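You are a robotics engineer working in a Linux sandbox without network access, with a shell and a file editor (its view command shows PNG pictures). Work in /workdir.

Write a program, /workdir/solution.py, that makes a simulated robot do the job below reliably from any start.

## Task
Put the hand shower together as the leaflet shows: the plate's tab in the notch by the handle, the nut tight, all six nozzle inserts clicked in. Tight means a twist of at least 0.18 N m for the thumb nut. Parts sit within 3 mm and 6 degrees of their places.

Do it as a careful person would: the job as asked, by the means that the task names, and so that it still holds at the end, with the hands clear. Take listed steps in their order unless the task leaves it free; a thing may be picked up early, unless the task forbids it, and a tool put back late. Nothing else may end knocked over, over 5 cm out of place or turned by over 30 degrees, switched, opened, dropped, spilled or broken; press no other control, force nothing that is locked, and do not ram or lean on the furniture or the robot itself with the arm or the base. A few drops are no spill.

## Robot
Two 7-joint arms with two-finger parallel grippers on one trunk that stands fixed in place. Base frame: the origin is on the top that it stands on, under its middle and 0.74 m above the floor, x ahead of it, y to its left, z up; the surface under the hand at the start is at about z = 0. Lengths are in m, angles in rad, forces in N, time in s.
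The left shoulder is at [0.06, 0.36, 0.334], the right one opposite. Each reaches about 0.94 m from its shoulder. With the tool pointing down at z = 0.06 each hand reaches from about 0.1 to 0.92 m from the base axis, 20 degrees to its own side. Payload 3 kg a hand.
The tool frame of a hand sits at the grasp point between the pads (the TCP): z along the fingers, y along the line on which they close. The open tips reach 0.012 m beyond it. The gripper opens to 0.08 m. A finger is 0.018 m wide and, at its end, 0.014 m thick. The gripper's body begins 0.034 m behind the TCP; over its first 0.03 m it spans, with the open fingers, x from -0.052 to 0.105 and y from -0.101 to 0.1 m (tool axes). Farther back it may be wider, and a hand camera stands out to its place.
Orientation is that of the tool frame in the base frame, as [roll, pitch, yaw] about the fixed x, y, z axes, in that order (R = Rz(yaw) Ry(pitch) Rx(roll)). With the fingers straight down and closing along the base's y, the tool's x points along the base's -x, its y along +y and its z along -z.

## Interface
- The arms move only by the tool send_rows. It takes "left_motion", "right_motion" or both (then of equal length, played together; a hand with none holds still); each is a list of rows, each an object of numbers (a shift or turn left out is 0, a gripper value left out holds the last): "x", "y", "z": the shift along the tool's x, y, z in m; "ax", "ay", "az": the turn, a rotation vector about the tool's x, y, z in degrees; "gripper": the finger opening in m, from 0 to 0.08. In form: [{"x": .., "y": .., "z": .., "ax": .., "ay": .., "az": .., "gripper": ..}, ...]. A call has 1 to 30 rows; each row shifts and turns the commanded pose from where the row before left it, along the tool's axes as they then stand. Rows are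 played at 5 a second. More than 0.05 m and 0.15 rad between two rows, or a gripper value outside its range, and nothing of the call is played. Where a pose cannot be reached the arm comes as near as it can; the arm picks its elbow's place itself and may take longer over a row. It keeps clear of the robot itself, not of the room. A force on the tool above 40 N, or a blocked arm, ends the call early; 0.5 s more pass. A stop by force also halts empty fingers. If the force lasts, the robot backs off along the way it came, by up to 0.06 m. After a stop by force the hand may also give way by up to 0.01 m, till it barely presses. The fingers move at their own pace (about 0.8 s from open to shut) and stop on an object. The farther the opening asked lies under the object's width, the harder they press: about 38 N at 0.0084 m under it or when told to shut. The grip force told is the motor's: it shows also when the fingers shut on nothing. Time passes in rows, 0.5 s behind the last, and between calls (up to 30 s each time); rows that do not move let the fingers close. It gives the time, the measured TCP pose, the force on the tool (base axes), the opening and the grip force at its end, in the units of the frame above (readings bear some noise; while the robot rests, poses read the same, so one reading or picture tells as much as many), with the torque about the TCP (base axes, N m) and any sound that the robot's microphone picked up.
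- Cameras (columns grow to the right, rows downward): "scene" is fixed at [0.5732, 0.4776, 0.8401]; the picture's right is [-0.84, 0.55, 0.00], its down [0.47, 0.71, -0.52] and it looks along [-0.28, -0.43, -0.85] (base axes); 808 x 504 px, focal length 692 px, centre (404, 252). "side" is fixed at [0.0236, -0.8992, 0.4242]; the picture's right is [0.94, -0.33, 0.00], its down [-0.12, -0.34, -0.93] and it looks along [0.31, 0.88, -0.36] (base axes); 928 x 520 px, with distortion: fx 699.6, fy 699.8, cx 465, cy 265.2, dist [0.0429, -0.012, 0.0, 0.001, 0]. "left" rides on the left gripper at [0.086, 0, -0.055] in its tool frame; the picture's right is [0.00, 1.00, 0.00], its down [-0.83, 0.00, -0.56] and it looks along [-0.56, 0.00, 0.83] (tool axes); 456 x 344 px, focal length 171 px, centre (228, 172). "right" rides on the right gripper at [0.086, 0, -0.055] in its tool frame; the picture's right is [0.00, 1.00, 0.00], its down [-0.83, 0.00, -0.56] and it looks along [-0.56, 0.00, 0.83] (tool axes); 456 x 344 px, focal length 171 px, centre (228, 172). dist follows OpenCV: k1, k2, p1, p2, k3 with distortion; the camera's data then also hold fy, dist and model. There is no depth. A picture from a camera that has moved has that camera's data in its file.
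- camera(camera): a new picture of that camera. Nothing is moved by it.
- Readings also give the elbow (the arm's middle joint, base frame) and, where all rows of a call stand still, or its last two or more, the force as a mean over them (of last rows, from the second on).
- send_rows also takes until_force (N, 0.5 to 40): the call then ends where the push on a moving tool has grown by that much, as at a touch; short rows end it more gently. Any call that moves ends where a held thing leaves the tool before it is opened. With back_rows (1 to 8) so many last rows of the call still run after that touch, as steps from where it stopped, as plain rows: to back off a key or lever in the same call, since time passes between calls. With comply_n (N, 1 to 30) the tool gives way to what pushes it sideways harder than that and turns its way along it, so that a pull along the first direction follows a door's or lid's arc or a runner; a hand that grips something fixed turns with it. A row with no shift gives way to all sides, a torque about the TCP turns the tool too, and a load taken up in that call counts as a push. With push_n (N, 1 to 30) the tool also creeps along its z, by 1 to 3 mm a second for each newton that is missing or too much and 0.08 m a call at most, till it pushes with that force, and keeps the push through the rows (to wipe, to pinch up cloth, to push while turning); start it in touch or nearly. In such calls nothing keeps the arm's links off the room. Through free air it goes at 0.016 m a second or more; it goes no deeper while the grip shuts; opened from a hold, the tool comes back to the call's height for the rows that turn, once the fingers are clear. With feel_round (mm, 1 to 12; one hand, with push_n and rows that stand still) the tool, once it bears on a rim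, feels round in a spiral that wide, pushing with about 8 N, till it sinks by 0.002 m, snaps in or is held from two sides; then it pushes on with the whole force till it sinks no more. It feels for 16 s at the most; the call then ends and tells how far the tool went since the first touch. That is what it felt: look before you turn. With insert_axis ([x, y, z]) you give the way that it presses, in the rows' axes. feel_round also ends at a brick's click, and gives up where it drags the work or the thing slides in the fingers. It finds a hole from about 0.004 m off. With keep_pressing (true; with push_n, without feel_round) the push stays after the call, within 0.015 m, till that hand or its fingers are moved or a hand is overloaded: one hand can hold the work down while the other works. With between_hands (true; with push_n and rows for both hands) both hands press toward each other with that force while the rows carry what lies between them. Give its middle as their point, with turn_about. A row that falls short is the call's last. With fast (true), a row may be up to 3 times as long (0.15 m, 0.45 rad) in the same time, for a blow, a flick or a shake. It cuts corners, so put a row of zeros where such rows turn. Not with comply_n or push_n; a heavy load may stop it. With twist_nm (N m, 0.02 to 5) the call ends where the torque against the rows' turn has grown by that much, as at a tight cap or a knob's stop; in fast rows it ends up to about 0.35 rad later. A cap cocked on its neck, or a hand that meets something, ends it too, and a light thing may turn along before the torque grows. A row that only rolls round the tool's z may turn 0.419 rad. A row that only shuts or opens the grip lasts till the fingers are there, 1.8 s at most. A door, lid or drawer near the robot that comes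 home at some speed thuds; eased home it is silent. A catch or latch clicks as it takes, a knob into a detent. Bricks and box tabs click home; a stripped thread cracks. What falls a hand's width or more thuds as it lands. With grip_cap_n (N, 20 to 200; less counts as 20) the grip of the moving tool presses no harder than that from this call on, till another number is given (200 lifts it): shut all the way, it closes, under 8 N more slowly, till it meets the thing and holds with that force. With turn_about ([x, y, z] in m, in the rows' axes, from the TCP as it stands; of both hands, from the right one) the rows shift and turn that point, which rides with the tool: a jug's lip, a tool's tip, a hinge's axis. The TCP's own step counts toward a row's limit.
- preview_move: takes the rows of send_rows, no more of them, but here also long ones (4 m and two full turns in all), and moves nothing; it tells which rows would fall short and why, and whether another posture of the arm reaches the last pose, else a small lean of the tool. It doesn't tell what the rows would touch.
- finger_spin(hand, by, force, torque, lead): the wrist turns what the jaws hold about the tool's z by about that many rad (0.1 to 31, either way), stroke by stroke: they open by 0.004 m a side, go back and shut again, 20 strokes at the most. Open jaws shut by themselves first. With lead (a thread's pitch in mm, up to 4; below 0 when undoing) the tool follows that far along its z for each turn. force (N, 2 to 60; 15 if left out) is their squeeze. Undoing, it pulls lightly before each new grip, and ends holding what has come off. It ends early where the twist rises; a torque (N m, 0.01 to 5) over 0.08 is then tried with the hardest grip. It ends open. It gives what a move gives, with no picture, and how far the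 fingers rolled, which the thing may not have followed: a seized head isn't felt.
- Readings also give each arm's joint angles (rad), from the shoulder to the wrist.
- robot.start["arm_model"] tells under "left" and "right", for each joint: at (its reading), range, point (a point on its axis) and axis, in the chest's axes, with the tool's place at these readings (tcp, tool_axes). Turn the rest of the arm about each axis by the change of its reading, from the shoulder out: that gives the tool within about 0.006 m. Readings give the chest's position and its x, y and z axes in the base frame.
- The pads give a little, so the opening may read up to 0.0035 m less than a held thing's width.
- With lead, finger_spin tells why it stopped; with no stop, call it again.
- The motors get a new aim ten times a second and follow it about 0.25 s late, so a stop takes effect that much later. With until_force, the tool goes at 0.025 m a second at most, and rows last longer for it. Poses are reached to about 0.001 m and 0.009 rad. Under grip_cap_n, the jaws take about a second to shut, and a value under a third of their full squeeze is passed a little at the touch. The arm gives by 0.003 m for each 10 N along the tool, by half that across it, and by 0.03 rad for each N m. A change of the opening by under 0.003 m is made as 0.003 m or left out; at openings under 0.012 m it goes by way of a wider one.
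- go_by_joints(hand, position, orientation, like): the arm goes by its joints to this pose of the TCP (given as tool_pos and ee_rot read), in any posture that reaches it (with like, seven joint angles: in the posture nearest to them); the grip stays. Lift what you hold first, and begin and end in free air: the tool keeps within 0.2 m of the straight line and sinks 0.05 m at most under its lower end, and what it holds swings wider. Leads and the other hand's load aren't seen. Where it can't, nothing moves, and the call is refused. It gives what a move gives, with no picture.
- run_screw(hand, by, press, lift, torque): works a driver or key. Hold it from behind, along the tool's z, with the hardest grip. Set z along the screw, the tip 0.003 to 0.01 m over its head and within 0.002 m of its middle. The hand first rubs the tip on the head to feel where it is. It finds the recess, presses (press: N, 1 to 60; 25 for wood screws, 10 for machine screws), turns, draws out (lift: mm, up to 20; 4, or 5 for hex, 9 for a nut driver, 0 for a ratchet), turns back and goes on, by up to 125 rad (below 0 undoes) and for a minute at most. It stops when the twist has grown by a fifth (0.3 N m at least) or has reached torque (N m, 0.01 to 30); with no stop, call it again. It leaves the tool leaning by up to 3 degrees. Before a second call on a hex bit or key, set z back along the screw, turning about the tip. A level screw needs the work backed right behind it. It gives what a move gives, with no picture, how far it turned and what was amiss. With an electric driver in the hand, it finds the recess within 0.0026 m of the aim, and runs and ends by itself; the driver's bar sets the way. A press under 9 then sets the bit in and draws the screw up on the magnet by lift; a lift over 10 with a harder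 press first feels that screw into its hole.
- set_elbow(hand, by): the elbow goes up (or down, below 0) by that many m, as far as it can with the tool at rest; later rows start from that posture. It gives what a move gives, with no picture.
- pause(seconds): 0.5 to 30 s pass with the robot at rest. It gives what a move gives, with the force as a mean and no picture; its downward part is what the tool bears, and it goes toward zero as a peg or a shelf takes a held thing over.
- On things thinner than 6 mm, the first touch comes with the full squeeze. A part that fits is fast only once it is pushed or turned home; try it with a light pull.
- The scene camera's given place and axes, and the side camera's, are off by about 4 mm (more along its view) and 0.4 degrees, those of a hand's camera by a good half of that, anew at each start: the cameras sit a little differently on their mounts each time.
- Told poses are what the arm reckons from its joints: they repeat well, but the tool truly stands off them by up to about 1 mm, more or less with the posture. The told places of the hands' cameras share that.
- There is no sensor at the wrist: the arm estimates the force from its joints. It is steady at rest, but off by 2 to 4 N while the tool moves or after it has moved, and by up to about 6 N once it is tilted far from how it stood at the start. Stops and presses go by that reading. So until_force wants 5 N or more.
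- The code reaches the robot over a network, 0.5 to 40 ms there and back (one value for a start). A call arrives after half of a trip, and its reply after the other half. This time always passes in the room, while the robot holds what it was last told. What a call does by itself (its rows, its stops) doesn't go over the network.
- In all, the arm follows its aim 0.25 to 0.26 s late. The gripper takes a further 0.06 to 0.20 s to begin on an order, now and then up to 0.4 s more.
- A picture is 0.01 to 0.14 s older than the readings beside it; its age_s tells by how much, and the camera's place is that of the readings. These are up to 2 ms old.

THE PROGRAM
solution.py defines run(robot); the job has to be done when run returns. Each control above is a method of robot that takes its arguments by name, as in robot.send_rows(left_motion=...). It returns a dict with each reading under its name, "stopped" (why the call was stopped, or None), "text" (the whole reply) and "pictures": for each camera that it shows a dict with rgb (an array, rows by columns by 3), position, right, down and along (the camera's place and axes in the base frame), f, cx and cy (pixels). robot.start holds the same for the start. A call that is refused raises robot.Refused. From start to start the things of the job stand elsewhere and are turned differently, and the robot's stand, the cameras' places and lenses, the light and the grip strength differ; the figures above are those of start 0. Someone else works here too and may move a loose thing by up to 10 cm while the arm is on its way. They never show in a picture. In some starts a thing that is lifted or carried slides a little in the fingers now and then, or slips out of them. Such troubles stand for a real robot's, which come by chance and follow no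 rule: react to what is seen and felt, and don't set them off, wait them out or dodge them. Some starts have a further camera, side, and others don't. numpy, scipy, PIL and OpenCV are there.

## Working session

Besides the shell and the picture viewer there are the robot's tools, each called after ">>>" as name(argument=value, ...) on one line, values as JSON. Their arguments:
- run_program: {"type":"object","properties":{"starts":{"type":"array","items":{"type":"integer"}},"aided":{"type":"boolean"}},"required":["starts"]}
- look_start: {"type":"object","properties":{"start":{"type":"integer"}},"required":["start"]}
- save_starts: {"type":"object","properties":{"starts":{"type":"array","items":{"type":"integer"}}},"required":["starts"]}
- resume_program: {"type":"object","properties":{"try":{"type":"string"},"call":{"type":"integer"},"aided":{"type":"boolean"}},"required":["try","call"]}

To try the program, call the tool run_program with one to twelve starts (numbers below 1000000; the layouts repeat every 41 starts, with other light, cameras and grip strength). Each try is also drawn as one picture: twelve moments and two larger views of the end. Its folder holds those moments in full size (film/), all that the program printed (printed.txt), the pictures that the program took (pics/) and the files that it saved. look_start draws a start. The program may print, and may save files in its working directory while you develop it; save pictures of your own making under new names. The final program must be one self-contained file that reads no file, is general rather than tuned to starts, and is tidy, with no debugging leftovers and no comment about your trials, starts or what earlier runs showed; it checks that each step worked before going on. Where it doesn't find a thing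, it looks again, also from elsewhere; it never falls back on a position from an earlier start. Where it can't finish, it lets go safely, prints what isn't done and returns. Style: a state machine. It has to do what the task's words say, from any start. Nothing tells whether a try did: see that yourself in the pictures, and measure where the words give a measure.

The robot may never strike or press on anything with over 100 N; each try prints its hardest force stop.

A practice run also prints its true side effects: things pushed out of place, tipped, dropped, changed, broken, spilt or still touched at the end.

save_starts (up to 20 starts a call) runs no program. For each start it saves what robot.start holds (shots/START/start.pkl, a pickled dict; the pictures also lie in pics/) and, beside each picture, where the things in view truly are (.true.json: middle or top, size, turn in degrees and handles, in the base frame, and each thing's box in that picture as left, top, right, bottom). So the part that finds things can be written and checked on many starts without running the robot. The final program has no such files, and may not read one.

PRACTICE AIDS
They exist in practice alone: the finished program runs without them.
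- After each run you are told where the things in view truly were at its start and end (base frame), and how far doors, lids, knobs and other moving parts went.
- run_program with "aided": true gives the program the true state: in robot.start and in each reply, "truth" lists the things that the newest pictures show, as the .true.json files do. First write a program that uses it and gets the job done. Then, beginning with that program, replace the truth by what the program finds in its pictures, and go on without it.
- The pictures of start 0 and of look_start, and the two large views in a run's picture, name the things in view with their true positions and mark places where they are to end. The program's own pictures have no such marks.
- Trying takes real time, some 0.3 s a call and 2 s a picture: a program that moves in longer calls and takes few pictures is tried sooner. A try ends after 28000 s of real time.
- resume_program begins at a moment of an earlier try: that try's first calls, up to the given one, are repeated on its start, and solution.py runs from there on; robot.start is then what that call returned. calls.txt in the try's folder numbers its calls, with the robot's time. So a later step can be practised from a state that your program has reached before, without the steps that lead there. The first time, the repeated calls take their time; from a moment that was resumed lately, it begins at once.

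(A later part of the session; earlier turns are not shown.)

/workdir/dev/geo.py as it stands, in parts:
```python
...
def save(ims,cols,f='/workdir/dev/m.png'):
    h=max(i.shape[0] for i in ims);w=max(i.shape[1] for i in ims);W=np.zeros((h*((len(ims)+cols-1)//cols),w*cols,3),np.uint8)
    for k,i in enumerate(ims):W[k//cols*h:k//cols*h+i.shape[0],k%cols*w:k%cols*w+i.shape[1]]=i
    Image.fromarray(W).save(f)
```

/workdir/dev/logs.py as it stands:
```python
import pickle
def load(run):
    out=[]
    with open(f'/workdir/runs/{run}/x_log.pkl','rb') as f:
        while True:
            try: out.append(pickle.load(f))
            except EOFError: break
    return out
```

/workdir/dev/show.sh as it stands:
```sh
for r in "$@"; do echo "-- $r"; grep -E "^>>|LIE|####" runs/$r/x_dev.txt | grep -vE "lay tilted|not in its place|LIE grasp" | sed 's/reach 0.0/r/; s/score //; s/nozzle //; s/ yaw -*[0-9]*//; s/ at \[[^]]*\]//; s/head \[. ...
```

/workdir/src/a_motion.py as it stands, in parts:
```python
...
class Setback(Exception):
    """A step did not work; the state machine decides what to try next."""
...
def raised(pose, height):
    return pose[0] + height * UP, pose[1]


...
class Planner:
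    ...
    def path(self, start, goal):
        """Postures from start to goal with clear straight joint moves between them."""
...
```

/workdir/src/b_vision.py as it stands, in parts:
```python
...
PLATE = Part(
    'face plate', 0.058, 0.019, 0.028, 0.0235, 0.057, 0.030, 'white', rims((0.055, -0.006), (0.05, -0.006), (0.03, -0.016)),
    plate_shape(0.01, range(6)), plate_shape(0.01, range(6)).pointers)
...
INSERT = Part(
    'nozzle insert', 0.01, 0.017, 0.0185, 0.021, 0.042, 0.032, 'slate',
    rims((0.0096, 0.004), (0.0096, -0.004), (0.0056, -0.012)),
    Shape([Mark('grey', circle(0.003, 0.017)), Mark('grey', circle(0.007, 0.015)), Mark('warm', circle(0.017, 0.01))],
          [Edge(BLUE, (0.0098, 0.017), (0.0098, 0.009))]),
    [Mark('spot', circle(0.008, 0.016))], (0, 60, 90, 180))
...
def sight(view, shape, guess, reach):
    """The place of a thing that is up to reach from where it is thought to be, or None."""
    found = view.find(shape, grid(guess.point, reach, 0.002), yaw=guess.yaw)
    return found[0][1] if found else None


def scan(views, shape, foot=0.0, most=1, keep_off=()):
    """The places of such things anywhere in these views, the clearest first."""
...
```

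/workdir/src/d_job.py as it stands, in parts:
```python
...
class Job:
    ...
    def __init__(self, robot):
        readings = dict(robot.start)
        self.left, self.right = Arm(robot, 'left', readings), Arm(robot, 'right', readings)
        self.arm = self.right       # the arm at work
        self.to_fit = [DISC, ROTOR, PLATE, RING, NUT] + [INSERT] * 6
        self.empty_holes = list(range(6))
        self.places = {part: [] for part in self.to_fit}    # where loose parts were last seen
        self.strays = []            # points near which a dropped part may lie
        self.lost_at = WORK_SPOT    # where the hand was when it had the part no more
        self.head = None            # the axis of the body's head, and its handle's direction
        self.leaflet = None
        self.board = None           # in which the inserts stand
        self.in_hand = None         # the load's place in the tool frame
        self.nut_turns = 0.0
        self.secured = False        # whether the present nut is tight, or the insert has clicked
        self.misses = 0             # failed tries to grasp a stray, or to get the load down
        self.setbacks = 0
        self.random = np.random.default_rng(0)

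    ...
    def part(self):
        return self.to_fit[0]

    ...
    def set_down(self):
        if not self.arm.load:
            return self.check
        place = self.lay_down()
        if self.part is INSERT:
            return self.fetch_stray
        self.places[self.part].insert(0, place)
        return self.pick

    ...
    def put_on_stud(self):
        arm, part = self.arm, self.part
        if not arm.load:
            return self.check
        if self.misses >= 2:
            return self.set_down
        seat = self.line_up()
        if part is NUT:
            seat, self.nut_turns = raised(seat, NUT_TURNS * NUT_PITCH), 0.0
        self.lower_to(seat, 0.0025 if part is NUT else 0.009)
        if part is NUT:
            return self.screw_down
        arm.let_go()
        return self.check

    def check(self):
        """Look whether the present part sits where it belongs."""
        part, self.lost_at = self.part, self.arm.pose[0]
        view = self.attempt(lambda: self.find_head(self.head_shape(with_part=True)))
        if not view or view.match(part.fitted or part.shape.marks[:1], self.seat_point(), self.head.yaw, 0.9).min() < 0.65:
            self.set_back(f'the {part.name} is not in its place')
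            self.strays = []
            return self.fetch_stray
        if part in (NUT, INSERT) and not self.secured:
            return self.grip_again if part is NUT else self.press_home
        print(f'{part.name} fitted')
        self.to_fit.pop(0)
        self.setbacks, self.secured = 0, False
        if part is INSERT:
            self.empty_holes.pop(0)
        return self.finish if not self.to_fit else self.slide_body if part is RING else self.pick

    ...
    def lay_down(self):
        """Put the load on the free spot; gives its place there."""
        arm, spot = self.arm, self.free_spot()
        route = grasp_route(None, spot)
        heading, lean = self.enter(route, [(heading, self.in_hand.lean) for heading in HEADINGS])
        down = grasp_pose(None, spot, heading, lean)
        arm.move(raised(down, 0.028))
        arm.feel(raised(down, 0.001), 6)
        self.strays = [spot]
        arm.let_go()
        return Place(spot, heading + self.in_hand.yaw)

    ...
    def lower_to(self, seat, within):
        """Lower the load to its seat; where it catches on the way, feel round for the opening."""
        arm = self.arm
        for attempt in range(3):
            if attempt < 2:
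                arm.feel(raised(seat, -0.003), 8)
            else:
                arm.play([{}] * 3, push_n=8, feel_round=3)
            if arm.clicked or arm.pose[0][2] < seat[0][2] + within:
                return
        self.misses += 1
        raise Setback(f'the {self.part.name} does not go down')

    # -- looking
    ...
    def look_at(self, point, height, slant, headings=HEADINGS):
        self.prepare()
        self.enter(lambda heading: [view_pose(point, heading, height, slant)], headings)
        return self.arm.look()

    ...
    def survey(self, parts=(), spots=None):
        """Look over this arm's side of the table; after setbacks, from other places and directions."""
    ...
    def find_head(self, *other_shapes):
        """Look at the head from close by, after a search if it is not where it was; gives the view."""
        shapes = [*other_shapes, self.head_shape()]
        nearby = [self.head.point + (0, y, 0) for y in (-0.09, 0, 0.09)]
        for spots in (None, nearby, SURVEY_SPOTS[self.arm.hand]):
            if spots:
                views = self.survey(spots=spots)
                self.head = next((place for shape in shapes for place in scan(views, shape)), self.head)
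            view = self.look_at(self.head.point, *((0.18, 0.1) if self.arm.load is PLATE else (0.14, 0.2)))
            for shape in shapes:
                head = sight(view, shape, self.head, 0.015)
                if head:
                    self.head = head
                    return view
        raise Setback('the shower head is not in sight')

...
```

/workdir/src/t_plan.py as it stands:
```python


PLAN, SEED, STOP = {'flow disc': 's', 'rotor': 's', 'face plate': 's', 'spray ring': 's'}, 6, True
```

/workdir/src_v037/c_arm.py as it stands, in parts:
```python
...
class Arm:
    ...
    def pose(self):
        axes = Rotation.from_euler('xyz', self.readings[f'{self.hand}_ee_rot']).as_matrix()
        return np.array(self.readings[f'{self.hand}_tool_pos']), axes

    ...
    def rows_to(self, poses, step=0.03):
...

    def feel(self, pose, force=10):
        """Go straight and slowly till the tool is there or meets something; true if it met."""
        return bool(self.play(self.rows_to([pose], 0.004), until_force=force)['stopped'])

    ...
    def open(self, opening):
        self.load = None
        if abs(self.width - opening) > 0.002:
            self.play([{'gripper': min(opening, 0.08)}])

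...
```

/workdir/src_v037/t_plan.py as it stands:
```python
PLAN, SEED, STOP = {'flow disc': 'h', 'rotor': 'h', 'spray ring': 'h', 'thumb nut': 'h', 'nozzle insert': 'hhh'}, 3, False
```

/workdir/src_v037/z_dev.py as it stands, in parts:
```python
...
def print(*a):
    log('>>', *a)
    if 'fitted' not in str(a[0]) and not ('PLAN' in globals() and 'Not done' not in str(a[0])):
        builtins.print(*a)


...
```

>>> run_program(starts=[5,14,22,31], aided=true)

```text
start 5: the program ran to its end; ended at 2144 s after 1826 calls; force stops 3, the hardest at 40 N; side effects: none; picture: runs/039_start5/film.png
truly, at the start (base frame, m): shower body middle [0.233, -0.307, 0.028], turned -85.0 degrees; flow disc middle [0.258, -0.046, 0.005], turned -105.0 degrees; rotor middle [0.113, 0.033, 0.006], turned -76.0 degrees; face plate middle [0.402, 0.017, 0.01], turned -86.0 degrees; spray ring middle [0.221, 0.071, 0.004], turned -105.0 degrees; nozzle insert middle [0.349, -0.375, 0.015], turned -90.0 degrees; nozzle insert middle [0.349, -0.43, 0.015], turned -90.0 degrees; nozzle insert middle [0.349, -0.485, 0.015], turned -90.0 degrees; nozzle insert middle [0.401, -0.375, 0.015], turned -90.0 degrees; nozzle insert middle [0.401, -0.43, 0.015], turned -90.0 degrees; nozzle insert middle [0.401, -0.485, 0.015], turned -90.0 degrees; thumb nut middle [0.122, -0.49, 0.006], turned -108.0 degrees; leaflet middle [0.586, -0.193, 0.133], turned -91.0 degrees
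truly, at the end (base frame, m): shower body middle [0.274, -0.273, 0.028], turned -80.0 degrees; flow disc middle [0.261, -0.201, 0.017], turned 177.0 degrees; rotor middle [0.261, -0.201, 0.027], turned 71.0 degrees; face plate middle [0.401, 0.185, 0.01], turned -16.0 degrees; spray ring middle [0.221, 0.071, 0.004], turned -105.0 degrees; nozzle insert middle [0.349, -0.375, 0.015], turned -90.0 degrees; nozzle insert middle [0.349, -0.43, 0.015], turned -90.0 degrees; nozzle insert middle [0.349, -0.485, 0.015], turned -90.0 degrees; nozzle insert middle [0.401, -0.375, 0.015], turned -90.0 degrees; nozzle insert middle [0.401, -0.43, 0.015], turned -90.0 degrees; nozzle insert middle [0.401, -0.485, 0.015], turned -90.0 degrees; thumb nut middle [0.122, -0.49, 0.006], turned -108.0 degrees
Not done: face plate, spray ring, thumb nut, nozzle insert, nozzle insert, nozzle insert, nozzle insert, nozzle insert, nozzle insert

start 14: the program ran to its end; ended at 845 s after 716 calls; force stops 0; side effects: none; picture: runs/039_start14/film.png
truly, at the start (base frame, m): shower body middle [0.227, -0.278, 0.028], turned -106.0 degrees; flow disc middle [0.216, -0.075, 0.005], turned -101.0 degrees; rotor middle [0.082, -0.056, 0.006], turned -125.0 degrees; face plate middle [0.355, -0.005, 0.01], turned -62.0 degrees; spray ring middle [0.255, 0.155, 0.004], turned -62.0 degrees; nozzle insert middle [0.349, -0.425, 0.015], turned -90.0 degrees; nozzle insert middle [0.349, -0.48, 0.015], turned -90.0 degrees; nozzle insert middle [0.349, -0.535, 0.015], turned -90.0 degrees; nozzle insert middle [0.401, -0.425, 0.015], turned -90.0 degrees; nozzle insert middle [0.401, -0.48, 0.015], turned -90.0 degrees; nozzle insert middle [0.401, -0.535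, 0.015], turned -90.0 degrees; thumb nut middle [0.11, -0.466, 0.006], turned -128.0 degrees; leaflet middle [0.565, -0.12, 0.133], turned -94.0 degrees
truly, at the end (base frame, m): shower body middle [0.252, -0.299, 0.028], turned -102.0 degrees; flow disc middle [0.268, -0.228, 0.017], turned -102.0 degrees; rotor middle [0.268, -0.229, 0.027], turned -142.0 degrees; face plate middle [0.378, 0.207, 0.01], turned -135.0 degrees; spray ring middle [0.255, 0.155, 0.004], turned -62.0 degrees; nozzle insert middle [0.349, -0.425, 0.015], turned -90.0 degrees; nozzle insert middle [0.349, -0.48, 0.015], turned -90.0 degrees; nozzle insert middle [0.349, -0.535, 0.015], turned -90.0 degrees; nozzle insert middle [0.401, -0.425, 0.015], turned -90.0 degrees; nozzle insert middle [0.401, -0.48, 0.015], turned -90.0 degrees; nozzle insert middle [0.401, -0.535, 0.015], turned -90.0 degrees; thumb nut middle [0.11, -0.466, 0.006], turned -128.0 degrees
Not done: face plate, spray ring, thumb nut, nozzle insert, nozzle insert, nozzle insert, nozzle insert, nozzle insert, nozzle insert

start 22: the program ran to its end; ended at 742 s after 575 calls; force stops 0; side effects: none; picture: runs/039_start22/film.png
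truly, at the start (base frame, m): shower body middle [0.19, -0.191, 0.028], turned -96.0 degrees; flow disc middle [0.161, 0.045, 0.005], turned -130.0 degrees; rotor middle [0.173, 0.146, 0.006], turned -91.0 degrees; face plate middle [0.35, -0.003, 0.01], turned -71.0 degrees; spray ring middle [0.296, 0.161, 0.004], turned -75.0 degrees; nozzle insert middle [0.349, -0.325, 0.015], turned -90.0 degrees; nozzle insert middle [0.349, -0.38, 0.015], turned -90.0 degrees; nozzle insert middle [0.349, -0.435, 0.015], turned -90.0 degrees; nozzle insert middle [0.401, -0.325, 0.015], turned -90.0 degrees; nozzle insert middle [0.401, -0.38, 0.015], turned -90.0 degrees; nozzle insert middle [0.401, -0.435, 0.015], turned -90.0 degrees; thumb nut middle [0.186, -0.366, 0.006], turned -73.0 degrees; leaflet middle [0.571, -0.022, 0.133], turned -82.0 degrees
truly, at the end (base frame, m): shower body middle [0.238, -0.131, 0.028], turned -116.0 degrees; flow disc middle [0.27, -0.065, 0.017], turned -101.0 degrees; rotor middle [0.269, -0.065, 0.027], turned -59.0 degrees; face plate middle [0.378, 0.273, 0.01], turned 112.0 degrees; spray ring middle [0.296, 0.161, 0.004], turned -75.0 degrees; nozzle insert middle [0.349, -0.325, 0.015], turned -90.0 degrees; nozzle insert middle [0.349, -0.38, 0.015], turned -90.0 degrees; nozzle insert middle [0.349, -0.435, 0.015], turned -90.0 degrees; nozzle insert middle [0.401, -0.325, 0.015], turned -90.0 degrees; nozzle insert middle [0.401, -0.38, 0.015], turned -90.0 degrees; nozzle insert middle [0.401, -0.435, 0.015], turned -90.0 degrees; thumb nut middle [0.186, -0.366, 0.006], turned -73.0 degrees
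Not done: face plate, spray ring, thumb nut, nozzle insert, nozzle insert, nozzle insert, nozzle insert, nozzle insert, nozzle insert

start 31: the program ran to its end; ended at 697 s after 555 calls; force stops 0; side effects: hs dial is still touched; picture: runs/039_start31/film.png
truly, at the start (base frame, m): shower body middle [0.207, -0.247, 0.028], turned -90.0 degrees; flow disc middle [0.148, -0.025, 0.005], turned -104.0 degrees; rotor middle [0.232, 0.023, 0.006], turned -83.0 degrees; face plate middle [0.334, -0.001, 0.01], turned -82.0 degrees; spray ring middle [0.333, 0.142, 0.004], turned -118.0 degrees; nozzle insert middle [0.349, -0.375, 0.015], turned -90.0 degrees; nozzle insert middle [0.349, -0.43, 0.015], turned -90.0 degrees; nozzle insert middle [0.349, -0.485, 0.015], turned -90.0 degrees; nozzle insert middle [0.401, -0.375, 0.015], turned -90.0 degrees; nozzle insert middle [0.401, -0.43, 0.015], turned -90.0 degrees; nozzle insert middle [0.401, -0.485, 0.015], turned -90.0 degrees; thumb nut middle [0.13, -0.454, 0.006], turned -122.0 degrees; leaflet middle [0.568, -0.159, 0.133], turned -90.0 degrees
truly, at the end (base frame, m): shower body middle [0.21, -0.245, 0.028], turned -106.0 degrees; flow disc middle [0.23, -0.174, 0.017], turned 37.0 degrees; rotor middle [0.23, -0.175, 0.027], turned -147.0 degrees; face plate middle [0.229, -0.179, 0.04], turned -106.0 degrees; spray ring middle [0.38, 0.191, 0.079], turned -24.0 degrees; nozzle insert middle [0.349, -0.375, 0.015], turned -90.0 degrees; nozzle insert middle [0.349, -0.43, 0.015], turned -90.0 degrees; nozzle insert middle [0.349, -0.485, 0.015], turned -90.0 degrees; nozzle insert middle [0.401, -0.375, 0.015], turned -90.0 degrees; nozzle insert middle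 [0.401, -0.43, 0.015], turned -90.0 degrees; nozzle insert middle [0.401, -0.485, 0.015], turned -90.0 degrees; thumb nut middle [0.13, -0.454, 0.006], turned -122.0 degrees; leaflet middle [0.568, -0.159, 0.133], turned -90.0 degrees
```

```bash
cd /workdir; for r in 5 14 22 31; do N=200 bash dev/show.sh 039_start$r | awk '/drop s of face plate/{f=1} !f && /drop|fitted|>>/{print} f{n++; if(n<22)print}' ; done | cut -c1-110
```

```text
#### drop s of flow disc 
>> fetch_stray: no grip on the flow disc: 0.005 apart
>> fetch_stray: no grip on the flow disc: 0.017 apart
>> fetch_stray: no grip on the flow disc: 0.023 apart
>> flow disc fitted
#### drop s of rotor 
>> put_on_stud: the rotor left the fingers
>> rotor fitted
#### drop s of face plate 
 LIE 102+4 white r3 0.74 tilt 58 | true off [ 6 18 -5] tilt 23 h 213
 LIE 106+4 white r3 0.75 tilt 47 | true off [20 4 -1] tilt 23 h 213
 LIE 110+4 white r3 0.73 tilt 51 | true off [16 -5 -1] tilt 23 h 213
>> the left arm finds no way there
>> fetch_stray: no grip on the face plate: 0.000 apart
 LIE 117+4 white r3 0.74 tilt 57 | true off [ 11 -13 -4] tilt 23 h 310
>> fetch_stray: no grip on the face plate: 0.000 apart
 LIE 121+4 white r3 0.71 tilt 56 | true off [-9 14 -4] tilt 23 h 305
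>> fetch_stray: the fingers do not get round the face plate
 LIE 125+4 white r3 0.70 tilt 67 | true off [-13 29 -8] tilt 23 h 304
>> fetch_stray: the fingers do not get round the face plate
 LIE 129+4 white r3 0.71 tilt 49 | true off [-9 8 -1] tilt 23 h 306
>> fetch_stray: the fingers do not get round the face plate
 LIE 133+4 white r3 0.74 tilt 48 | true off [19 -2 0] tilt 23 h 305
>> fetch_stray: the fingers do not get round the face plate
 LIE 137+4 white r3 0.72 tilt 52 | true off [ -1 -13 -3] tilt 23 h 304
 LIE 141+4 white r3 0.82 tilt 3 | true off [-3 1 -8] tilt 0 h 625
>> the face plate left the fingers
>> the left arm finds no way there
 LIE 164+4 white r3 0.90 tilt 0 | true off [ 2 0 -7] tilt 0 h 655
#### drop s of flow disc 
>> fetch_stray: no grip on the flow disc: 0.007 apart
>> fetch_stray: no grip on the flow disc: 0.008 apart
>> fetch_stray: no grip on the flow disc: 0.018 apart
>> flow disc fitted
#### drop s of rotor 
>> fetch_stray: no grip on the rotor: 0.000 apart
>> fetch_stray: no grip on the rotor: 0.016 apart
>> fetch_stray: no grip on the rotor: 0.016 apart
>> rotor fitted
#### drop s of face plate 
>> the shower head is not in sight
 LIE 116+4 white r75 0.79 tilt 24 | true off [-3 -3 -5] tilt 23 h 1
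 LIE 120+4 white r3 0.70 tilt 0 | true off [ 2 -2 5] tilt 23 h 1
 LIE 124+4 white r3 0.72 tilt 19 | true off [-3 -1 -9] tilt 23 h 1
 LIE 128+4 white r3 0.68 tilt 0 | true off [ 0 -3 5] tilt 23 h 1
 LIE 132+4 white r3 0.87 tilt 0 | true off [-3 -2 -7] tilt 0 h 426
>> put_on_stud: the shower head has moved
>> put_on_stud: the left arm finds no way there
>> Not done: face plate, spray ring, thumb nut, insert, nozzle insert, nozzle insert, nozzle insert, nozzle in
#### drop s of flow disc 
>> fetch_stray: no grip on the flow disc: 0.017 apart
>> put_on_stud: the shower head has moved
>> flow disc fitted
>> pick: no grip on the rotor: 0.000 apart
>> pick: the rotor is no longer there
#### drop s of rotor 
>> rotor fitted
#### drop s of face plate 
>> the shower head is not in sight
 LIE 98+3 white r75 0.51 tilt 0 | true off [-51 310 5] tilt 23 h 310
 LIE 101+4 white r3 0.68 tilt 90 | true off [ 24 -16 -10] tilt 23 h 310
 LIE 105+4 white r3 0.68 tilt 90 | true off [ 24 12 -10] tilt 23 h 310
 LIE 109+4 white r3 0.64 tilt 90 | true off [-19 21 -10] tilt 23 h 310
>> fetch_stray: the fingers do not get round the face plate
 LIE 113+4 white r3 0.69 tilt 45 | true off [14 -3 2] tilt 23 h 310
>> fetch_stray: the fingers do not get round the face plate
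 LIE 117+4 white r3 0.71 tilt 47 | true off [-12 -5 1] tilt 23 h 309
>> fetch_stray: the fingers do not get round the face plate
 LIE 121+4 white r3 0.71 tilt 58 | true off [-13 -14 -5] tilt 23 h 311
 LIE 125+4 white r3 0.85 tilt 0 | true off [ 5 2 -7] tilt 0 h 612
>> put_on_stud: the shower head has moved
>> put_on_stud: the left arm finds no way there
>> Not done: face plate, spray ring, thumb nut, insert, nozzle insert, nozzle insert, nozzle insert, nozzle in
#### drop s of flow disc 
>> flow disc fitted
#### drop s of rotor 
>> put_on_stud: the rotor left the fingers
>> rotor fitted
#### drop s of face plate 
>> the shower head is not in sight
 LIE 73+3 white r75 0.52 tilt 90 | true off [-104 287 -34] tilt 23 h 260
 LIE 76+4 white r3 0.68 tilt 90 | true off [ 26 -16 -9] tilt 23 h 260
 LIE 80+4 white r3 0.68 tilt 90 | true off [ 9 28 -10] tilt 23 h 260
 LIE 84+2 white r3 0.80 tilt 90 | true off [36 -9 -9] tilt 23 h 260
>> fetch_stray: no grip on the face plate: 0.000 apart
 LIE 86+4 white r3 0.71 tilt 42 | true off [19 -9 2] tilt 9 h 257
>> fetch_stray: the fingers do not get round the face plate
 LIE 90+4 white r3 0.74 tilt 47 | true off [-10 2 -1] tilt 9 h 257
>> set_down_stray: the face plate left the fingers
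 LIE 94+4 white r3 0.63 tilt 20 | true off [167 56 -16] tilt 0 h 265
 LIE 106+4 white r75 0.71 tilt 0 | true off [167 60 -31] tilt 0 h 176
 LIE 110+4 white r3 0.87 tilt 0 | true off [ 4 1 -6] tilt 0 h 176
>> face plate fitted
#### drop s of spray ring 
 LIE 125+4 dark r75 0.80 tilt 31 | true off [0 0 0] tilt 27 h 17
 LIE 129+4 dark r3 0.65 tilt 69 | true off [-134 181 34] tilt 27 h 17
 LIE 133+3 dark r3 0.69 tilt 62 | true off [-194 183 34] tilt 27 h 17
 LIE 136+4 dark r3 0.85 tilt 0 | true off [ 0 1 -1] tilt 0 h 396
```

```bash
cd /workdir; cat > dev/p1.py <<'E'
import sys; sys.path.insert(0,'/workdir/dev')
import logs,numpy as np
from PIL import Image
rows=[]
for a in sys.argv[1:]:
    run,ns=a.split(':');L=logs.load(run)
    rows.append(np.hstack([L[int(n)]['pic']['rgb'][:230,60:396] for n in ns.split(',')]))
    for n in ns.split(',')[:1]:
        e=L[int(n)];print(run,n,e['stack'][:2],'head',e['head'][0].round(3),[(t['name'],np.round(t['centre'],3).tolist(),t['tilt']) for t in e['truth'] or [] if t['name'] in('face plate','shower body')])
Image.fromarray(np.vstack(rows)).save('/workdir/dev/m.png')
E
for r in 5 14 22 31; do grep -A7 "drop s of face plate" runs/039_start$r/x_dev.txt | grep -E "drop|look" | head -3| cut -c1-130; done; python3 dev/p1.py 039_start5:102,103,104 039_start14:116,117,118 039_start22:101,102,103 039_start31:76,77,78
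```

```text
#### drop s of face plate at [ 0.247 -0.191  0.093] head [ 0.25  -0.201  0.   ]
      look 88 ['find_head', '<lambda>'] t=536.7
      look 89 ['looks_at', 'survey'] t=538.4
#### drop s of face plate at [ 0.288 -0.217  0.093] head [ 0.268 -0.229  0.   ]
      look 92 ['find_head', '<lambda>'] t=636.1
      look 93 ['looks_at', 'survey'] t=640.1
#### drop s of face plate at [ 0.291 -0.05   0.093] head [ 0.269 -0.065  0.   ]
      look 74 ['find_head', '<lambda>'] t=439.2
      look 75 ['looks_at', 'survey'] t=441.2
#### drop s of face plate at [ 0.229 -0.163  0.093] head [ 0.207 -0.175  0.   ]
      look 50 ['find_head', '<lambda>'] t=259.9
      look 51 ['looks_at', 'survey'] t=262.9
039_start5 102 ['looks_at', 'looks_round'] head [ 0.35  -0.338  0.   ] [('shower body', [0.274, -0.269, 0.028], 0), ('face plate', [0.233, -0.16, 0.045], 23)]
039_start14 116 ['looks_at', 'looks_round'] head [ 0.306 -0.212  0.   ] [('shower body', [0.252, -0.299, 0.028], 0), ('face plate', [0.307, -0.212, 0.046], 23)]
039_start22 101 ['looks_at', 'looks_round'] head [ 0.364 -0.35   0.   ] [('shower body', [0.238, -0.131, 0.028], 0), ('face plate', [0.308, -0.045, 0.045], 23)]
039_start31 76 ['looks_at', 'looks_round'] head [ 0.381 -0.38   0.   ] [('shower body', [0.208, -0.248, 0.028], 0), ('face plate', [0.246, -0.158, 0.046], 23)]
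```

View /workdir/dev/m.png

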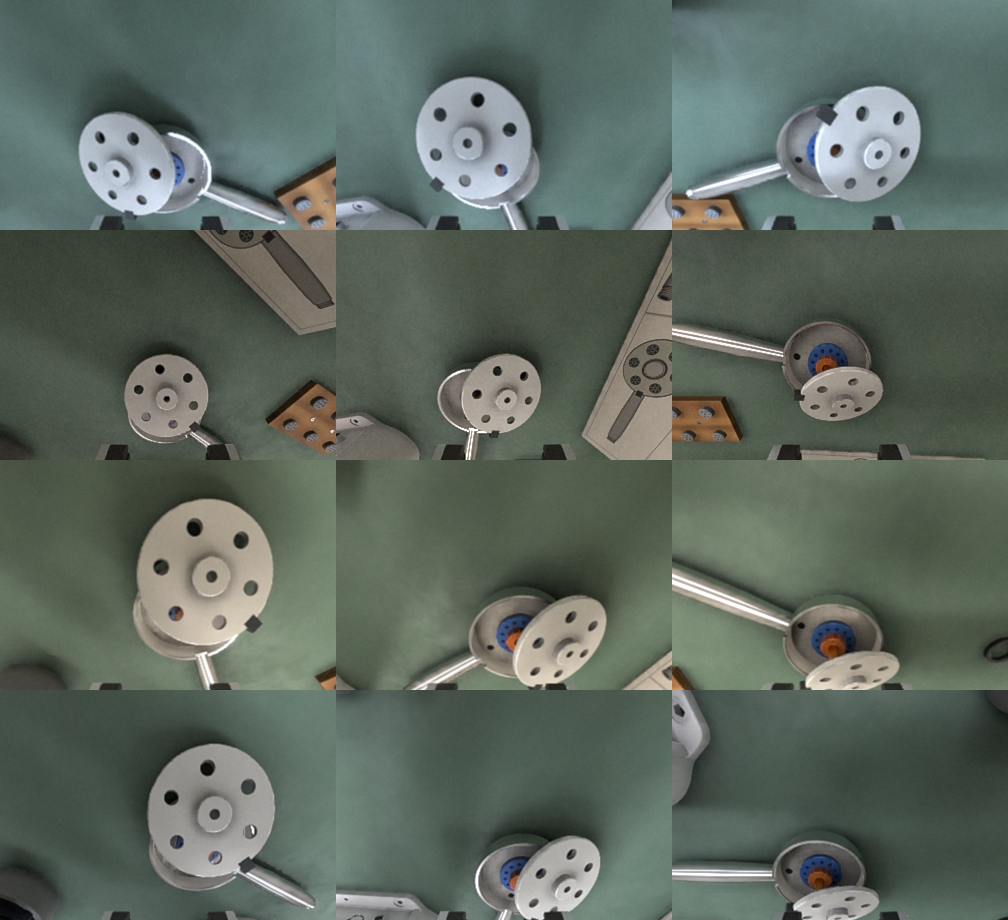

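```bash
cd /workdir; python3 - <<'E'
p='src/d_job.py';s=open(p).read()
old=s[s.index("            if spots:\n                views = self.survey(spots=spots)"):s.index("                if head:\n                    self.head = head\n                    return view")]
s=s.replace(old,"""            views = self.survey(spots=spots) if spots else []
            guess = next((place for shape in shapes for place in scan(views, shape)), self.head)
            view = self.look_at(guess.point, *((0.18, 0.1) if self.arm.load is PLATE else (0.14, 0.2)))
            for shape in shapes:
                head = sight(view, shape, guess, 0.015)
""")
assert s.count("        if self.misses >= 2:\n")==2
s=s.replace("        if self.misses >= 2:\n","        self.misses += 1\n        if self.misses > 2:\n")
s=s.replace("        self.misses += 1\n        raise Setback(f'the {self.part.name} does not go down')","        raise Setback(f'the {self.part.name} does not go down')")
s=s.replace("self.misses = 0             # failed tries to grasp a stray, or to get the load down","self.tries = 0              # to grasp a stray, or to fit the load")
s=s.replace("self.misses","self.tries")
s=s.replace("""        part, self.lost_at = self.part, self.arm.pose[0]
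""","""        part, self.lost_at, self.tries = self.part, self.arm.pose[0], 0
""")
open(p,'w').write(s)
E
grep -n "tries" src/d_job.py; for r in 5 14 22; do grep -E "LIE|drop|>>" runs/039_start$r/x_dev.txt | awk '/drop s of face plate/{exit} {print}' | grep -v "not in its" | sed 's/reach 0.0/r/; s/score //;s/ at \[[^]]*\]//;s/  */ /g' | cut -c1-110; echo; done | head -75
```

```text
64:        self.tries = 0              # to grasp a stray, or to fit the load
221:        self.tries += 1
222:        if self.tries > 2:
235:        part, self.lost_at, self.tries = self.part, self.arm.pose[0], 0
335:        self.tries += 1
336:        if self.tries > 2:
549:        ways, self.tries = ways[self.tries % 3:], self.tries + 1
569:        arm.load, arm.clicked, self.tries = part, False, 0
#### drop s of flow disc head [ 0.227 -0.235 0. ]
 LIE 15+4 blue r75 0.82 tilt 28 yaw -16 | true off [-1 1 -1] tilt 153 from head 30
 LIE grasp heading 90 lean 0 off [17. -0. -4.] radial 172
>> fetch_stray: no grip on the flow disc: the fingers are 0.005 apart
 LIE 24+4 blue r75 0.83 tilt 23 yaw 67 | true off [0 2 0] tilt 153 from head 29
 LIE grasp heading -30 lean 0 off [ 6. 0. -4.] radial -104
>> fetch_stray: no grip on the flow disc: the fingers are 0.017 apart
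 LIE 29+4 blue r75 0.79 tilt 87 yaw -119 | true off [1 1 1] tilt 90 from head 41
 LIE grasp heading 0 lean 0 off [ 0. 0. -4.] radial -127
>> fetch_stray: no grip on the flow disc: the fingers are 0.023 apart
 LIE 34+4 blue r75 0.79 tilt 90 yaw -102 | true off [0 0 1] tilt 90 from head 35
 LIE grasp heading -102 lean 0 off [ 0. 0. -9.] radial -106
>> the flow disc lay tilted by 90 degrees
 LIE 38+4 blue r3 0.90 tilt 90 yaw 151 | true off [-1 0 0] tilt 90 from head 410
 LIE grasp heading 151 lean -25 off [-1. -0. -7.] radial 71
>> the flow disc lay tilted by 90 degrees
 LIE 42+4 blue r3 0.89 tilt 0 yaw 53 | true off [-1 0 0] tilt 180 from head 411
>> flow disc fitted
#### drop s of rotor head [ 0.25 -0.201 0. ]
 LIE 58+4 orange r75 0.80 tilt 64 yaw -22 | true off [-2 1 -3] tilt 0 from head 22
 LIE 62+4 orange r3 0.60 tilt 90 yaw 81 | true off [-72 149 13] tilt 0 from head 22
 LIE 66+4 orange r3 0.58 tilt 90 yaw -161 | true off [-142 146 14] tilt 0 from head 22
 LIE grasp heading -22 lean 0 off [ 0. 0. -4.] radial -22
>> the rotor lay tilted by 64 degrees
 LIE 70+4 orange r3 0.91 tilt 0 yaw 40 | true off [-1 0 0] tilt 0 from head 410
>> put_on_stud: the rotor left the fingers
 LIE 79+4 orange r3 0.92 tilt 0 yaw 105 | true off [-1 0 -1] tilt 0 from head 402
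>> rotor fitted

#### drop s of flow disc head [ 0.247 -0.206 0. ]
 LIE 15+4 blue r75 0.86 tilt 30 yaw -60 | true off [1 1 0] tilt 27 from head 30
 LIE grasp heading -60 lean 0 off [ 17. 0. -12.] radial 120
>> fetch_stray: no grip on the flow disc: the fingers are 0.007 apart
 LIE 20+4 blue r75 0.85 tilt 30 yaw -69 | true off [0 1 0] tilt 27 from head 31
 LIE grasp heading -69 lean 0 off [ 17. -0. -12.] radial 114
>> fetch_stray: no grip on the flow disc: the fingers are 0.008 apart
 LIE 25+4 blue r75 0.87 tilt 29 yaw -76 | true off [1 0 0] tilt 27 from head 30
 LIE grasp heading 30 lean 0 off [ 6. -0. -4.] radial 104
>> fetch_stray: no grip on the flow disc: the fingers are 0.018 apart
 LIE 30+4 blue r75 0.79 tilt 90 yaw 120 | true off [1 1 0] tilt 90 from head 43
 LIE grasp heading -60 lean 0 off [ 0. 0. -9.] radial 124
>> the flow disc lay tilted by 90 degrees
 LIE 34+4 blue r3 0.91 tilt 90 yaw 183 | true off [-1 0 0] tilt 90 from head 430
 LIE grasp heading -177 lean -25 off [-1. -0. -7.] radial 73
>> the flow disc lay tilted by 90 degrees
 LIE 38+4 blue r3 0.90 tilt 0 yaw 20 | true off [-1 1 0] tilt 180 from head 422
>> flow disc fitted
#### drop s of rotor head [ 0.257 -0.216 0. ]
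 LIE 54+4 orange r75 0.84 tilt 90 yaw -54 | true off [0 2 0] tilt 134 from head 38
 LIE grasp heading -15 lean 0 off [13. -0. -4.] radial 164
>> fetch_stray: no grip on the rotor: the fingers are 0.000 apart
 LIE 59+4 orange r75 0.79 tilt 56 yaw -168 | true off [3 1 0] tilt 90 from head 43
 LIE grasp heading -105 lean 0 off [ 0. 0. -4.] radial -161
>> fetch_stray: no grip on the rotor: the fingers are 0.016 apart
 LIE 67+4 orange r75 0.80 tilt 77 yaw -21 | true off [-1 1 0] tilt 90 from head 44
 LIE grasp heading 90 lean 0 off [ 6. -0. -9.] radial 158
>> fetch_stray: no grip on the rotor: the fingers are 0.016 apart
 LIE 75+4 orange r75 0.82 tilt 90 yaw 7 | true off [1 1 0] tilt 90 from head 43
 LIE grasp heading 7 lean 0 off [ 13. -0. -12.] radial -173
>> the rotor lay tilted by 90 degrees
 LIE 79+4 orange r3 0.90 tilt 90 yaw -88 | true off [0 1 0] tilt 90 from head 421
 LIE grasp heading 92 lean 52 off [ 3. -0. -6.] radial 74
>> the rotor lay tilted by 90 degrees
 LIE 83+4 orange r3 0.91 tilt 0 yaw 31 | true off [0 1 0] tilt 0 from head 431
>> rotor fitted

#### drop s of flow disc head [ 0.193 -0.118 0. ]
 LIE 15+4 blue r75 0.82 tilt 28 yaw 54 | true off [1 1 0] tilt 154 from head 29
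 LIE grasp heading -45 lean 0 off [ 6. -0. -4.] radial -116
>> fetch_stray: no grip on the flow disc: the fingers are 0.017 apart
 LIE 23+4 blue r75 0.76 tilt 85 yaw -141 | true off [2 2 1] tilt 89 from head 42
 LIE grasp heading 39 lean 0 off [ 0. 0. -9.] radial -141
>> the flow disc lay tilted by 85 degrees
 LIE 27+4 blue r3 0.89 tilt 90 yaw -31 | true off [1 0 0] tilt 90 from head 380
 LIE grasp heading 149 lean 0 off [ 0. 0. -4.] radial 65
```

```bash
cd /workdir; grep -nE "force on the tool|above 40|40 N|blocked" runs/039_start5/x_dev.txt | cut -c1-260 | head; grep -E "^>>" runs/039_start5/x_dev.txt | tail -22 | cut -c1-150
```

```text
70:      note left send_rows {'until_force': 6} 212.7 [0.3793 0.1894 0.0376] [-0.9, -0.5, 1.1] w 0.0526 ["stopped in row 3 (left hand): the force on the tool changed by as much as was asked; the commanded pose now lies on the row's line, as far along as the to
97:      note left send_rows {'until_force': 8} 299.9 [ 0.2492 -0.2015  0.0268] [-1.2, 0.0, 1.0] w 0.0528 ["stopped in row 15 (left hand): the force on the tool changed by as much as was asked; the commanded pose now lies on the row's line, as far along as the
109:      note left send_rows {'until_force': 6} 323.2 [0.3788 0.1904 0.0161] [-1.3, -0.4, 0.6] w 0.0264 ["stopped in row 7 (left hand): the force on the tool changed by as much as was asked; the commanded pose now lies on the row's line, as far along as the t
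228:      note left send_rows {'until_force': 10} 645.5 [ 0.2066 -0.1631  0.0609] [-1.5, -0.7, 1.7] w 0.0484 ["stopped in row 8 (left hand): the force on the tool changed by as much as was asked; the commanded pose now lies on the row's line, as far along as t
237:      note left send_rows {'until_force': 10} 674.4 [ 0.2361 -0.1412  0.0566] [-1.6, -0.5, 1.2] w 0.0482 ["stopped in row 8 (left hand): the force on the tool changed by as much as was asked; the commanded pose now lies on the row's line, as far along as t
246:      note left send_rows {'until_force': 10} 703.4 [ 0.2608 -0.1737  0.0776] [-1.4, -1.1, 3.2] w 0.0482 ["stopped in row 5 (left hand): the force on the tool changed by as much as was asked; the commanded pose now lies on the row's line, as far along as t
255:      note left send_rows {'until_force': 10} 726.9 [ 0.2662 -0.1962  0.0752] [2.8, 0.0, -0.8] w 0.048 ["stopped in row 6 (left hand): the force on the tool changed by as much as was asked; the commanded pose now lies on the row's line, as far along as the
264:      note left send_rows {'until_force': 10} 751.9 [ 0.2537 -0.1673  0.0677] [0.0, 0.9, 0.9] w 0.048 ["stopped in row 6 (left hand): the force on the tool changed by as much as was asked; the commanded pose now lies on the row's line, as far along as the 
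273:      note left send_rows {'until_force': 10} 776.4 [ 0.2271 -0.158   0.0638] [-1.2, 1.0, 1.1] w 0.048 ["stopped in row 6 (left hand): the force on the tool changed by as much as was asked; the commanded pose now lies on the row's line, as far along as the
285:      note right send_rows {'until_force': 6} 821.5 [0.3806 0.1907 0.0234] [-0.7, 2.1, 4.0] w 0.0282 ["stopped in row 7 (right hand): the force on the tool changed by as much as was asked; the commanded pose now lies on the row's line, as far along as the 
>> fetch_stray: no grip on the face plate: the fingers are 0.000 apart
>> fetch_stray: the fingers do not get round the face plate
>> fetch_stray: the fingers do not get round the face plate
>> fetch_stray: the fingers do not get round the face plate
>> fetch_stray: the fingers do not get round the face plate
>> the face plate lay tilted by 52 degrees
>> the face plate left the fingers
>> the left arm finds no way there
>> the face plate is not in its place
>> set_down: the face plate left the fingers
>> the left arm finds no way there
>> the face plate is not in its place
>> set_down: the face plate left the fingers
>> the left arm finds no way there
>> the face plate is not in its place
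>> the face plate left the fingers
>> the left arm finds no way there
>> the face plate is not in its place
>> set_down: the face plate left the fingers
>> the left arm finds no way there
>> the face plate is not in its place
>> Not done: face plate, spray ring, thumb nut, nozzle insert, nozzle insert, nozzle insert, nozzle insert, nozzle insert, nozzle insert
```

```bash
cd /workdir; sed -n '286,$p' runs/039_start5/x_dev.txt | grep -vE "look [0-9]|as much as was asked" | sed 's/  */ /g' | cut -c1-200 | head -40; grep -n -iE "stopp" runs/039_start5/x_dev.txt | grep -v "as much as was asked" | sed 's/  */ /g'| cut -c1-330
```

```text
== fetch_stray face plate t=823.5 cpu=65 turns=0.00
 LIE 141+4 white reach 0.03 score 0.82 at [377 182 18] tilt 3 yaw -64 | true off [-3 1 -8] tilt 0 from head 625
== pick face plate t=840.5 cpu=68 turns=0.00
== lift_out face plate t=847.2 cpu=69 turns=0.00
 note left send_rows {'until_force': 10} 855.0 [0.3843 0.1876 0.0262] [-1.5, 0.1, 4.2] w 0.048 []
== set_down face plate t=859.1 cpu=69 turns=0.00
== pick face plate t=865.1 cpu=69 turns=0.00
== lift_out face plate t=866.0 cpu=69 turns=0.00
 note left send_rows {'until_force': 10} 872.2 [0.3843 0.1894 0.0264] [-0.8, 1.3, 1.6] w 0.048 []
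== set_down face plate t=876.3 cpu=70 turns=0.00
== pick face plate t=882.5 cpu=70 turns=0.00
== lift_out face plate t=883.4 cpu=70 turns=0.00
 note left send_rows {'until_force': 10} 888.6 [0.3808 0.1879 0.0266] [0.9, 0.0, 0.8] w 0.048 []
== set_down face plate t=892.7 cpu=71 turns=0.00
== pick face plate t=899.2 cpu=71 turns=0.00
== lift_out face plate t=900.1 cpu=71 turns=0.00
 note left send_rows {'until_force': 10} 906.6 [0.383 0.1947 0.0261] [-0.5, 0.5, 1.6] w 0.048 []
== set_down face plate t=910.8 cpu=71 turns=0.00
== pick face plate t=916.6 cpu=72 turns=0.00
== lift_out face plate t=917.5 cpu=72 turns=0.00
 note left send_rows {'until_force': 10} 922.4 [0.3809 0.1859 0.026 ] [0.8, 0.5, 0.4] w 0.048 []
== set_down face plate t=926.6 cpu=72 turns=0.00
== pick face plate t=932.7 cpu=72 turns=0.00
== lift_out face plate t=933.6 cpu=73 turns=0.00
 note left send_rows {'until_force': 10} 938.1 [0.3816 0.1896 0.0267] [0.7, 0.4, 2.7] w 0.048 []
== set_down face plate t=942.1 cpu=73 turns=0.00
== pick face plate t=947.9 cpu=73 turns=0.00
== lift_out face plate t=948.8 cpu=73 turns=0.00
 note left send_rows {'until_force': 10} 953.6 [0.3812 0.1862 0.0259] [0.1, -0.3, 0.2] w 0.048 []
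== set_down face plate t=958.8 cpu=74 turns=0.00
== pick face plate t=964.5 cpu=74 turns=0.00
== lift_out face plate t=965.4 cpu=74 turns=0.00
 note left send_rows {'until_force': 10} 970.1 [0.3824 0.1903 0.0253] [0.1, 0.8, 1.4] w 0.048 []
== set_down face plate t=974.0 cpu=74 turns=0.00
== pick face plate t=981.7 cpu=75 turns=0.00
== lift_out face plate t=982.6 cpu=75 turns=0.00
 note left send_rows {'until_force': 10} 988.4 [0.3812 0.1906 0.0271] [-0.9, 1.7, 2.8] w 0.048 []
== set_down face plate t=992.8 cpu=75 turns=0.00
== pick face plate t=998.6 cpu=75 turns=0.00
== lift_out face plate t=999.5 cpu=76 turns=0.00
155: note left go_by_joints {} 461.3 [0.3902 0.164 0.0948] [-1.0, 0.1, 0.7] w 0.0 ['stopped (left hand): the held thing left the tool; the commanded pose is now the measured one']
435: note left go_by_joints {} 1245.0 [0.4128 0.1938 0.0854] [-1.9, -0.4, 0.6] w 0.0 ['stopped (left hand): the held thing left the tool; the commanded pose is now the measured one']
468: note left send_rows {'until_force': 6} 1325.7 [0.3811 0.1902 0.0248] [-0.7, -0.3, -0.1] w 0.0279 ['stopped in row 7 (left hand): the force on the tool passed its limit at 40 N (the readings are from after the stop); the commanded pose is now the measured one']
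516: note left send_rows {'until_force': 6} 1460.3 [0.3797 0.1881 0.0244] [-0.3, 0.0, -0.3] w 0.0282 ['stopped in row 7 (left hand): the force on the tool passed its limit at 40 N (the readings are from after the stop); the commanded pose is now the measured one']
546: note left send_rows {'until_force': 6} 1547.2 [0.3811 0.1896 0.0244] [-0.6, 0.2, 1.6] w 0.0279 ['stopped in row 7 (left hand): the force on the tool passed its limit at 40 N (the readings are from after the stop); the commanded pose is now the measured one']
606: note left go_by_joints {} 1713.6 [0.3839 0.2033 0.0881] [-2.2, 0.3, -0.4] w 0.0 ['stopped (left hand): the held thing left the tool; the commanded pose is now the measured one']
710: note left send_rows {} 1999.1 [0.3925 0.1617 0.0887] [0.6, 1.6, -1.4] w 0.0 ['stopped in row 3 (left hand): the held thing left the tool; the commanded pose is now the measured one']
761: note left send_rows {} 2138.6 [0.3881 0.1906 0.0502] [-0.1, -0.4, 0.7] w 0.0 ['stopped in row 3 (left hand): the held thing left the tool; the commanded pose is now the measured one']
```

```bash
cd /workdir; python3 - <<'E'
p='src/d_job.py';s=open(p).read()
s=s.replace("""        place = self.lay_down()
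        if self.part is INSERT:""","""        place = self.lay_down()
        self.setbacks += 1
        if self.part is INSERT:""")
s=s.replace("arm.feel(raised(down, 0.001), 6)","arm.feel(raised(down, 0.001), 6, step=0.002)")
open(p,'w').write(s)
p='src/c_arm.py';s=open(p).read()
s=s.replace("def feel(self, pose, force=10):","def feel(self, pose, force=10, step=0.004):").replace("self.rows_to([pose], 0.004), until_force=force","self.rows_to([pose], step), until_force=force")
open(p,'w').write(s)
E
printf "\n\nPLAN, SEED, STOP = {'face plate': 'sss', 'spray ring': 'ss'}, 7, True\n" > src/t_plan.py; bash dev/mk.sh dev "t_plan.py t_stress.py"
```

```text
(no output)
```

>>> run_program(starts=[5,14,22], aided=true)

```text
start 5: the program ran to its end; ended at 759 s after 753 calls; force stops 0; side effects: none; picture: runs/040_start5/film.png
truly, at the start (base frame, m): shower body middle [0.233, -0.307, 0.028], turned -85.0 degrees; flow disc middle [0.258, -0.046, 0.005], turned -105.0 degrees; rotor middle [0.113, 0.033, 0.006], turned -76.0 degrees; face plate middle [0.402, 0.017, 0.01], turned -86.0 degrees; spray ring middle [0.221, 0.071, 0.004], turned -105.0 degrees; nozzle insert middle [0.349, -0.375, 0.015], turned -90.0 degrees; nozzle insert middle [0.349, -0.43, 0.015], turned -90.0 degrees; nozzle insert middle [0.349, -0.485, 0.015], turned -90.0 degrees; nozzle insert middle [0.401, -0.375, 0.015], turned -90.0 degrees; nozzle insert middle [0.401, -0.43, 0.015], turned -90.0 degrees; nozzle insert middle [0.401, -0.485, 0.015], turned -90.0 degrees; thumb nut middle [0.122, -0.49, 0.006], turned -108.0 degrees; leaflet middle [0.586, -0.193, 0.133], turned -91.0 degrees
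truly, at the end (base frame, m): shower body middle [0.237, -0.306, 0.028], turned -89.0 degrees; flow disc middle [0.235, -0.233, 0.017], turned -167.0 degrees; rotor middle [0.235, -0.233, 0.027], turned -173.0 degrees; face plate middle [0.382, 0.187, 0.01], turned -52.0 degrees; spray ring middle [0.221, 0.071, 0.004], turned -105.0 degrees; nozzle insert middle [0.349, -0.375, 0.015], turned -90.0 degrees; nozzle insert middle [0.349, -0.43, 0.015], turned -90.0 degrees; nozzle insert middle [0.349, -0.485, 0.015], turned -90.0 degrees; nozzle insert middle [0.401, -0.375, 0.015], turned -90.0 degrees; nozzle insert middle [0.401, -0.43, 0.015], turned -90.0 degrees; nozzle insert middle [0.401, -0.485, 0.015], turned -90.0 degrees; thumb nut middle [0.122, -0.49, 0.006], turned -108.0 degrees
Not done: face plate, spray ring, thumb nut, nozzle insert, nozzle insert, nozzle insert, nozzle insert, nozzle insert, nozzle insert

start 14: the program ran to its end; ended at 1176 s after 1093 calls; force stops 0; side effects: hs body is still touched; hs nut is still touched; picture: runs/040_start14/film.png
truly, at the start (base frame, m): shower body middle [0.227, -0.278, 0.028], turned -106.0 degrees; flow disc middle [0.216, -0.075, 0.005], turned -101.0 degrees; rotor middle [0.082, -0.056, 0.006], turned -125.0 degrees; face plate middle [0.355, -0.005, 0.01], turned -62.0 degrees; spray ring middle [0.255, 0.155, 0.004], turned -62.0 degrees; nozzle insert middle [0.349, -0.425, 0.015], turned -90.0 degrees; nozzle insert middle [0.349, -0.48, 0.015], turned -90.0 degrees; nozzle insert middle [0.349, -0.535, 0.015], turned -90.0 degrees; nozzle insert middle [0.401, -0.425, 0.015], turned -90.0 degrees; nozzle insert middle [0.401, -0.48, 0.015], turned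 -90.0 degrees; nozzle insert middle [0.401, -0.535, 0.015], turned -90.0 degrees; thumb nut middle [0.11, -0.466, 0.006], turned -128.0 degrees; leaflet middle [0.565, -0.12, 0.133], turned -94.0 degrees
truly, at the end (base frame, m): shower body middle [0.288, 0.037, 0.028], turned -98.0 degrees; flow disc middle [0.297, 0.109, 0.017], turned -118.0 degrees; rotor middle [0.297, 0.11, 0.027], turned -115.0 degrees; face plate middle [0.297, 0.107, 0.04], turned -97.0 degrees; spray ring middle [0.298, 0.111, 0.044], turned -177.0 degrees; nozzle insert middle [0.349, -0.425, 0.015], turned -90.0 degrees; nozzle insert middle [0.349, -0.48, 0.015], turned -90.0 degrees; nozzle insert middle [0.349, -0.535, 0.015], turned -90.0 degrees; nozzle insert middle [0.401, -0.425, 0.015], turned -90.0 degrees; nozzle insert middle [0.401, -0.48, 0.015], turned -90.0 degrees; nozzle insert middle [0.401, -0.535, 0.015], turned -90.0 degrees; thumb nut middle [0.397, 0.208, 0.083], turned -39.0 degrees; leaflet middle [0.565, -0.12, 0.133], turned -94.0 degrees

start 22: the program ran to its end; ended at 1956 s after 1449 calls; force stops 0; side effects: none; picture: runs/040_start22/film.png
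truly, at the start (base frame, m): shower body middle [0.19, -0.191, 0.028], turned -96.0 degrees; flow disc middle [0.161, 0.045, 0.005], turned -130.0 degrees; rotor middle [0.173, 0.146, 0.006], turned -91.0 degrees; face plate middle [0.35, -0.003, 0.01], turned -71.0 degrees; spray ring middle [0.296, 0.161, 0.004], turned -75.0 degrees; nozzle insert middle [0.349, -0.325, 0.015], turned -90.0 degrees; nozzle insert middle [0.349, -0.38, 0.015], turned -90.0 degrees; nozzle insert middle [0.349, -0.435, 0.015], turned -90.0 degrees; nozzle insert middle [0.401, -0.325, 0.015], turned -90.0 degrees; nozzle insert middle [0.401, -0.38, 0.015], turned -90.0 degrees; nozzle insert middle [0.401, -0.435, 0.015], turned -90.0 degrees; thumb nut middle [0.186, -0.366, 0.006], turned -73.0 degrees; leaflet middle [0.571, -0.022, 0.133], turned -82.0 degrees
truly, at the end (base frame, m): shower body middle [0.274, 0.041, 0.028], turned -106.0 degrees; face plate middle [0.294, 0.108, 0.04], turned -107.0 degrees; spray ring middle [0.338, -0.699, 0.004], turned 10.0 degrees; nozzle insert middle [0.323, 0.137, 0.041], turned 128.0 degrees; nozzle insert middle [0.331, 0.1, 0.041], turned -77.0 degrees; nozzle insert middle [0.267, 0.086, 0.041], turned 133.0 degrees; nozzle insert middle [0.286, 0.148, 0.041], turned -37.0 degrees; nozzle insert middle [0.258, 0.123, 0.041], turned 25.0 degrees; nozzle insert middle [0.303, 0.074, 0.041], turned -32.0 degrees; thumb nut middle [0.294, 0.111, 0.055], turned -3.0 degrees
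```

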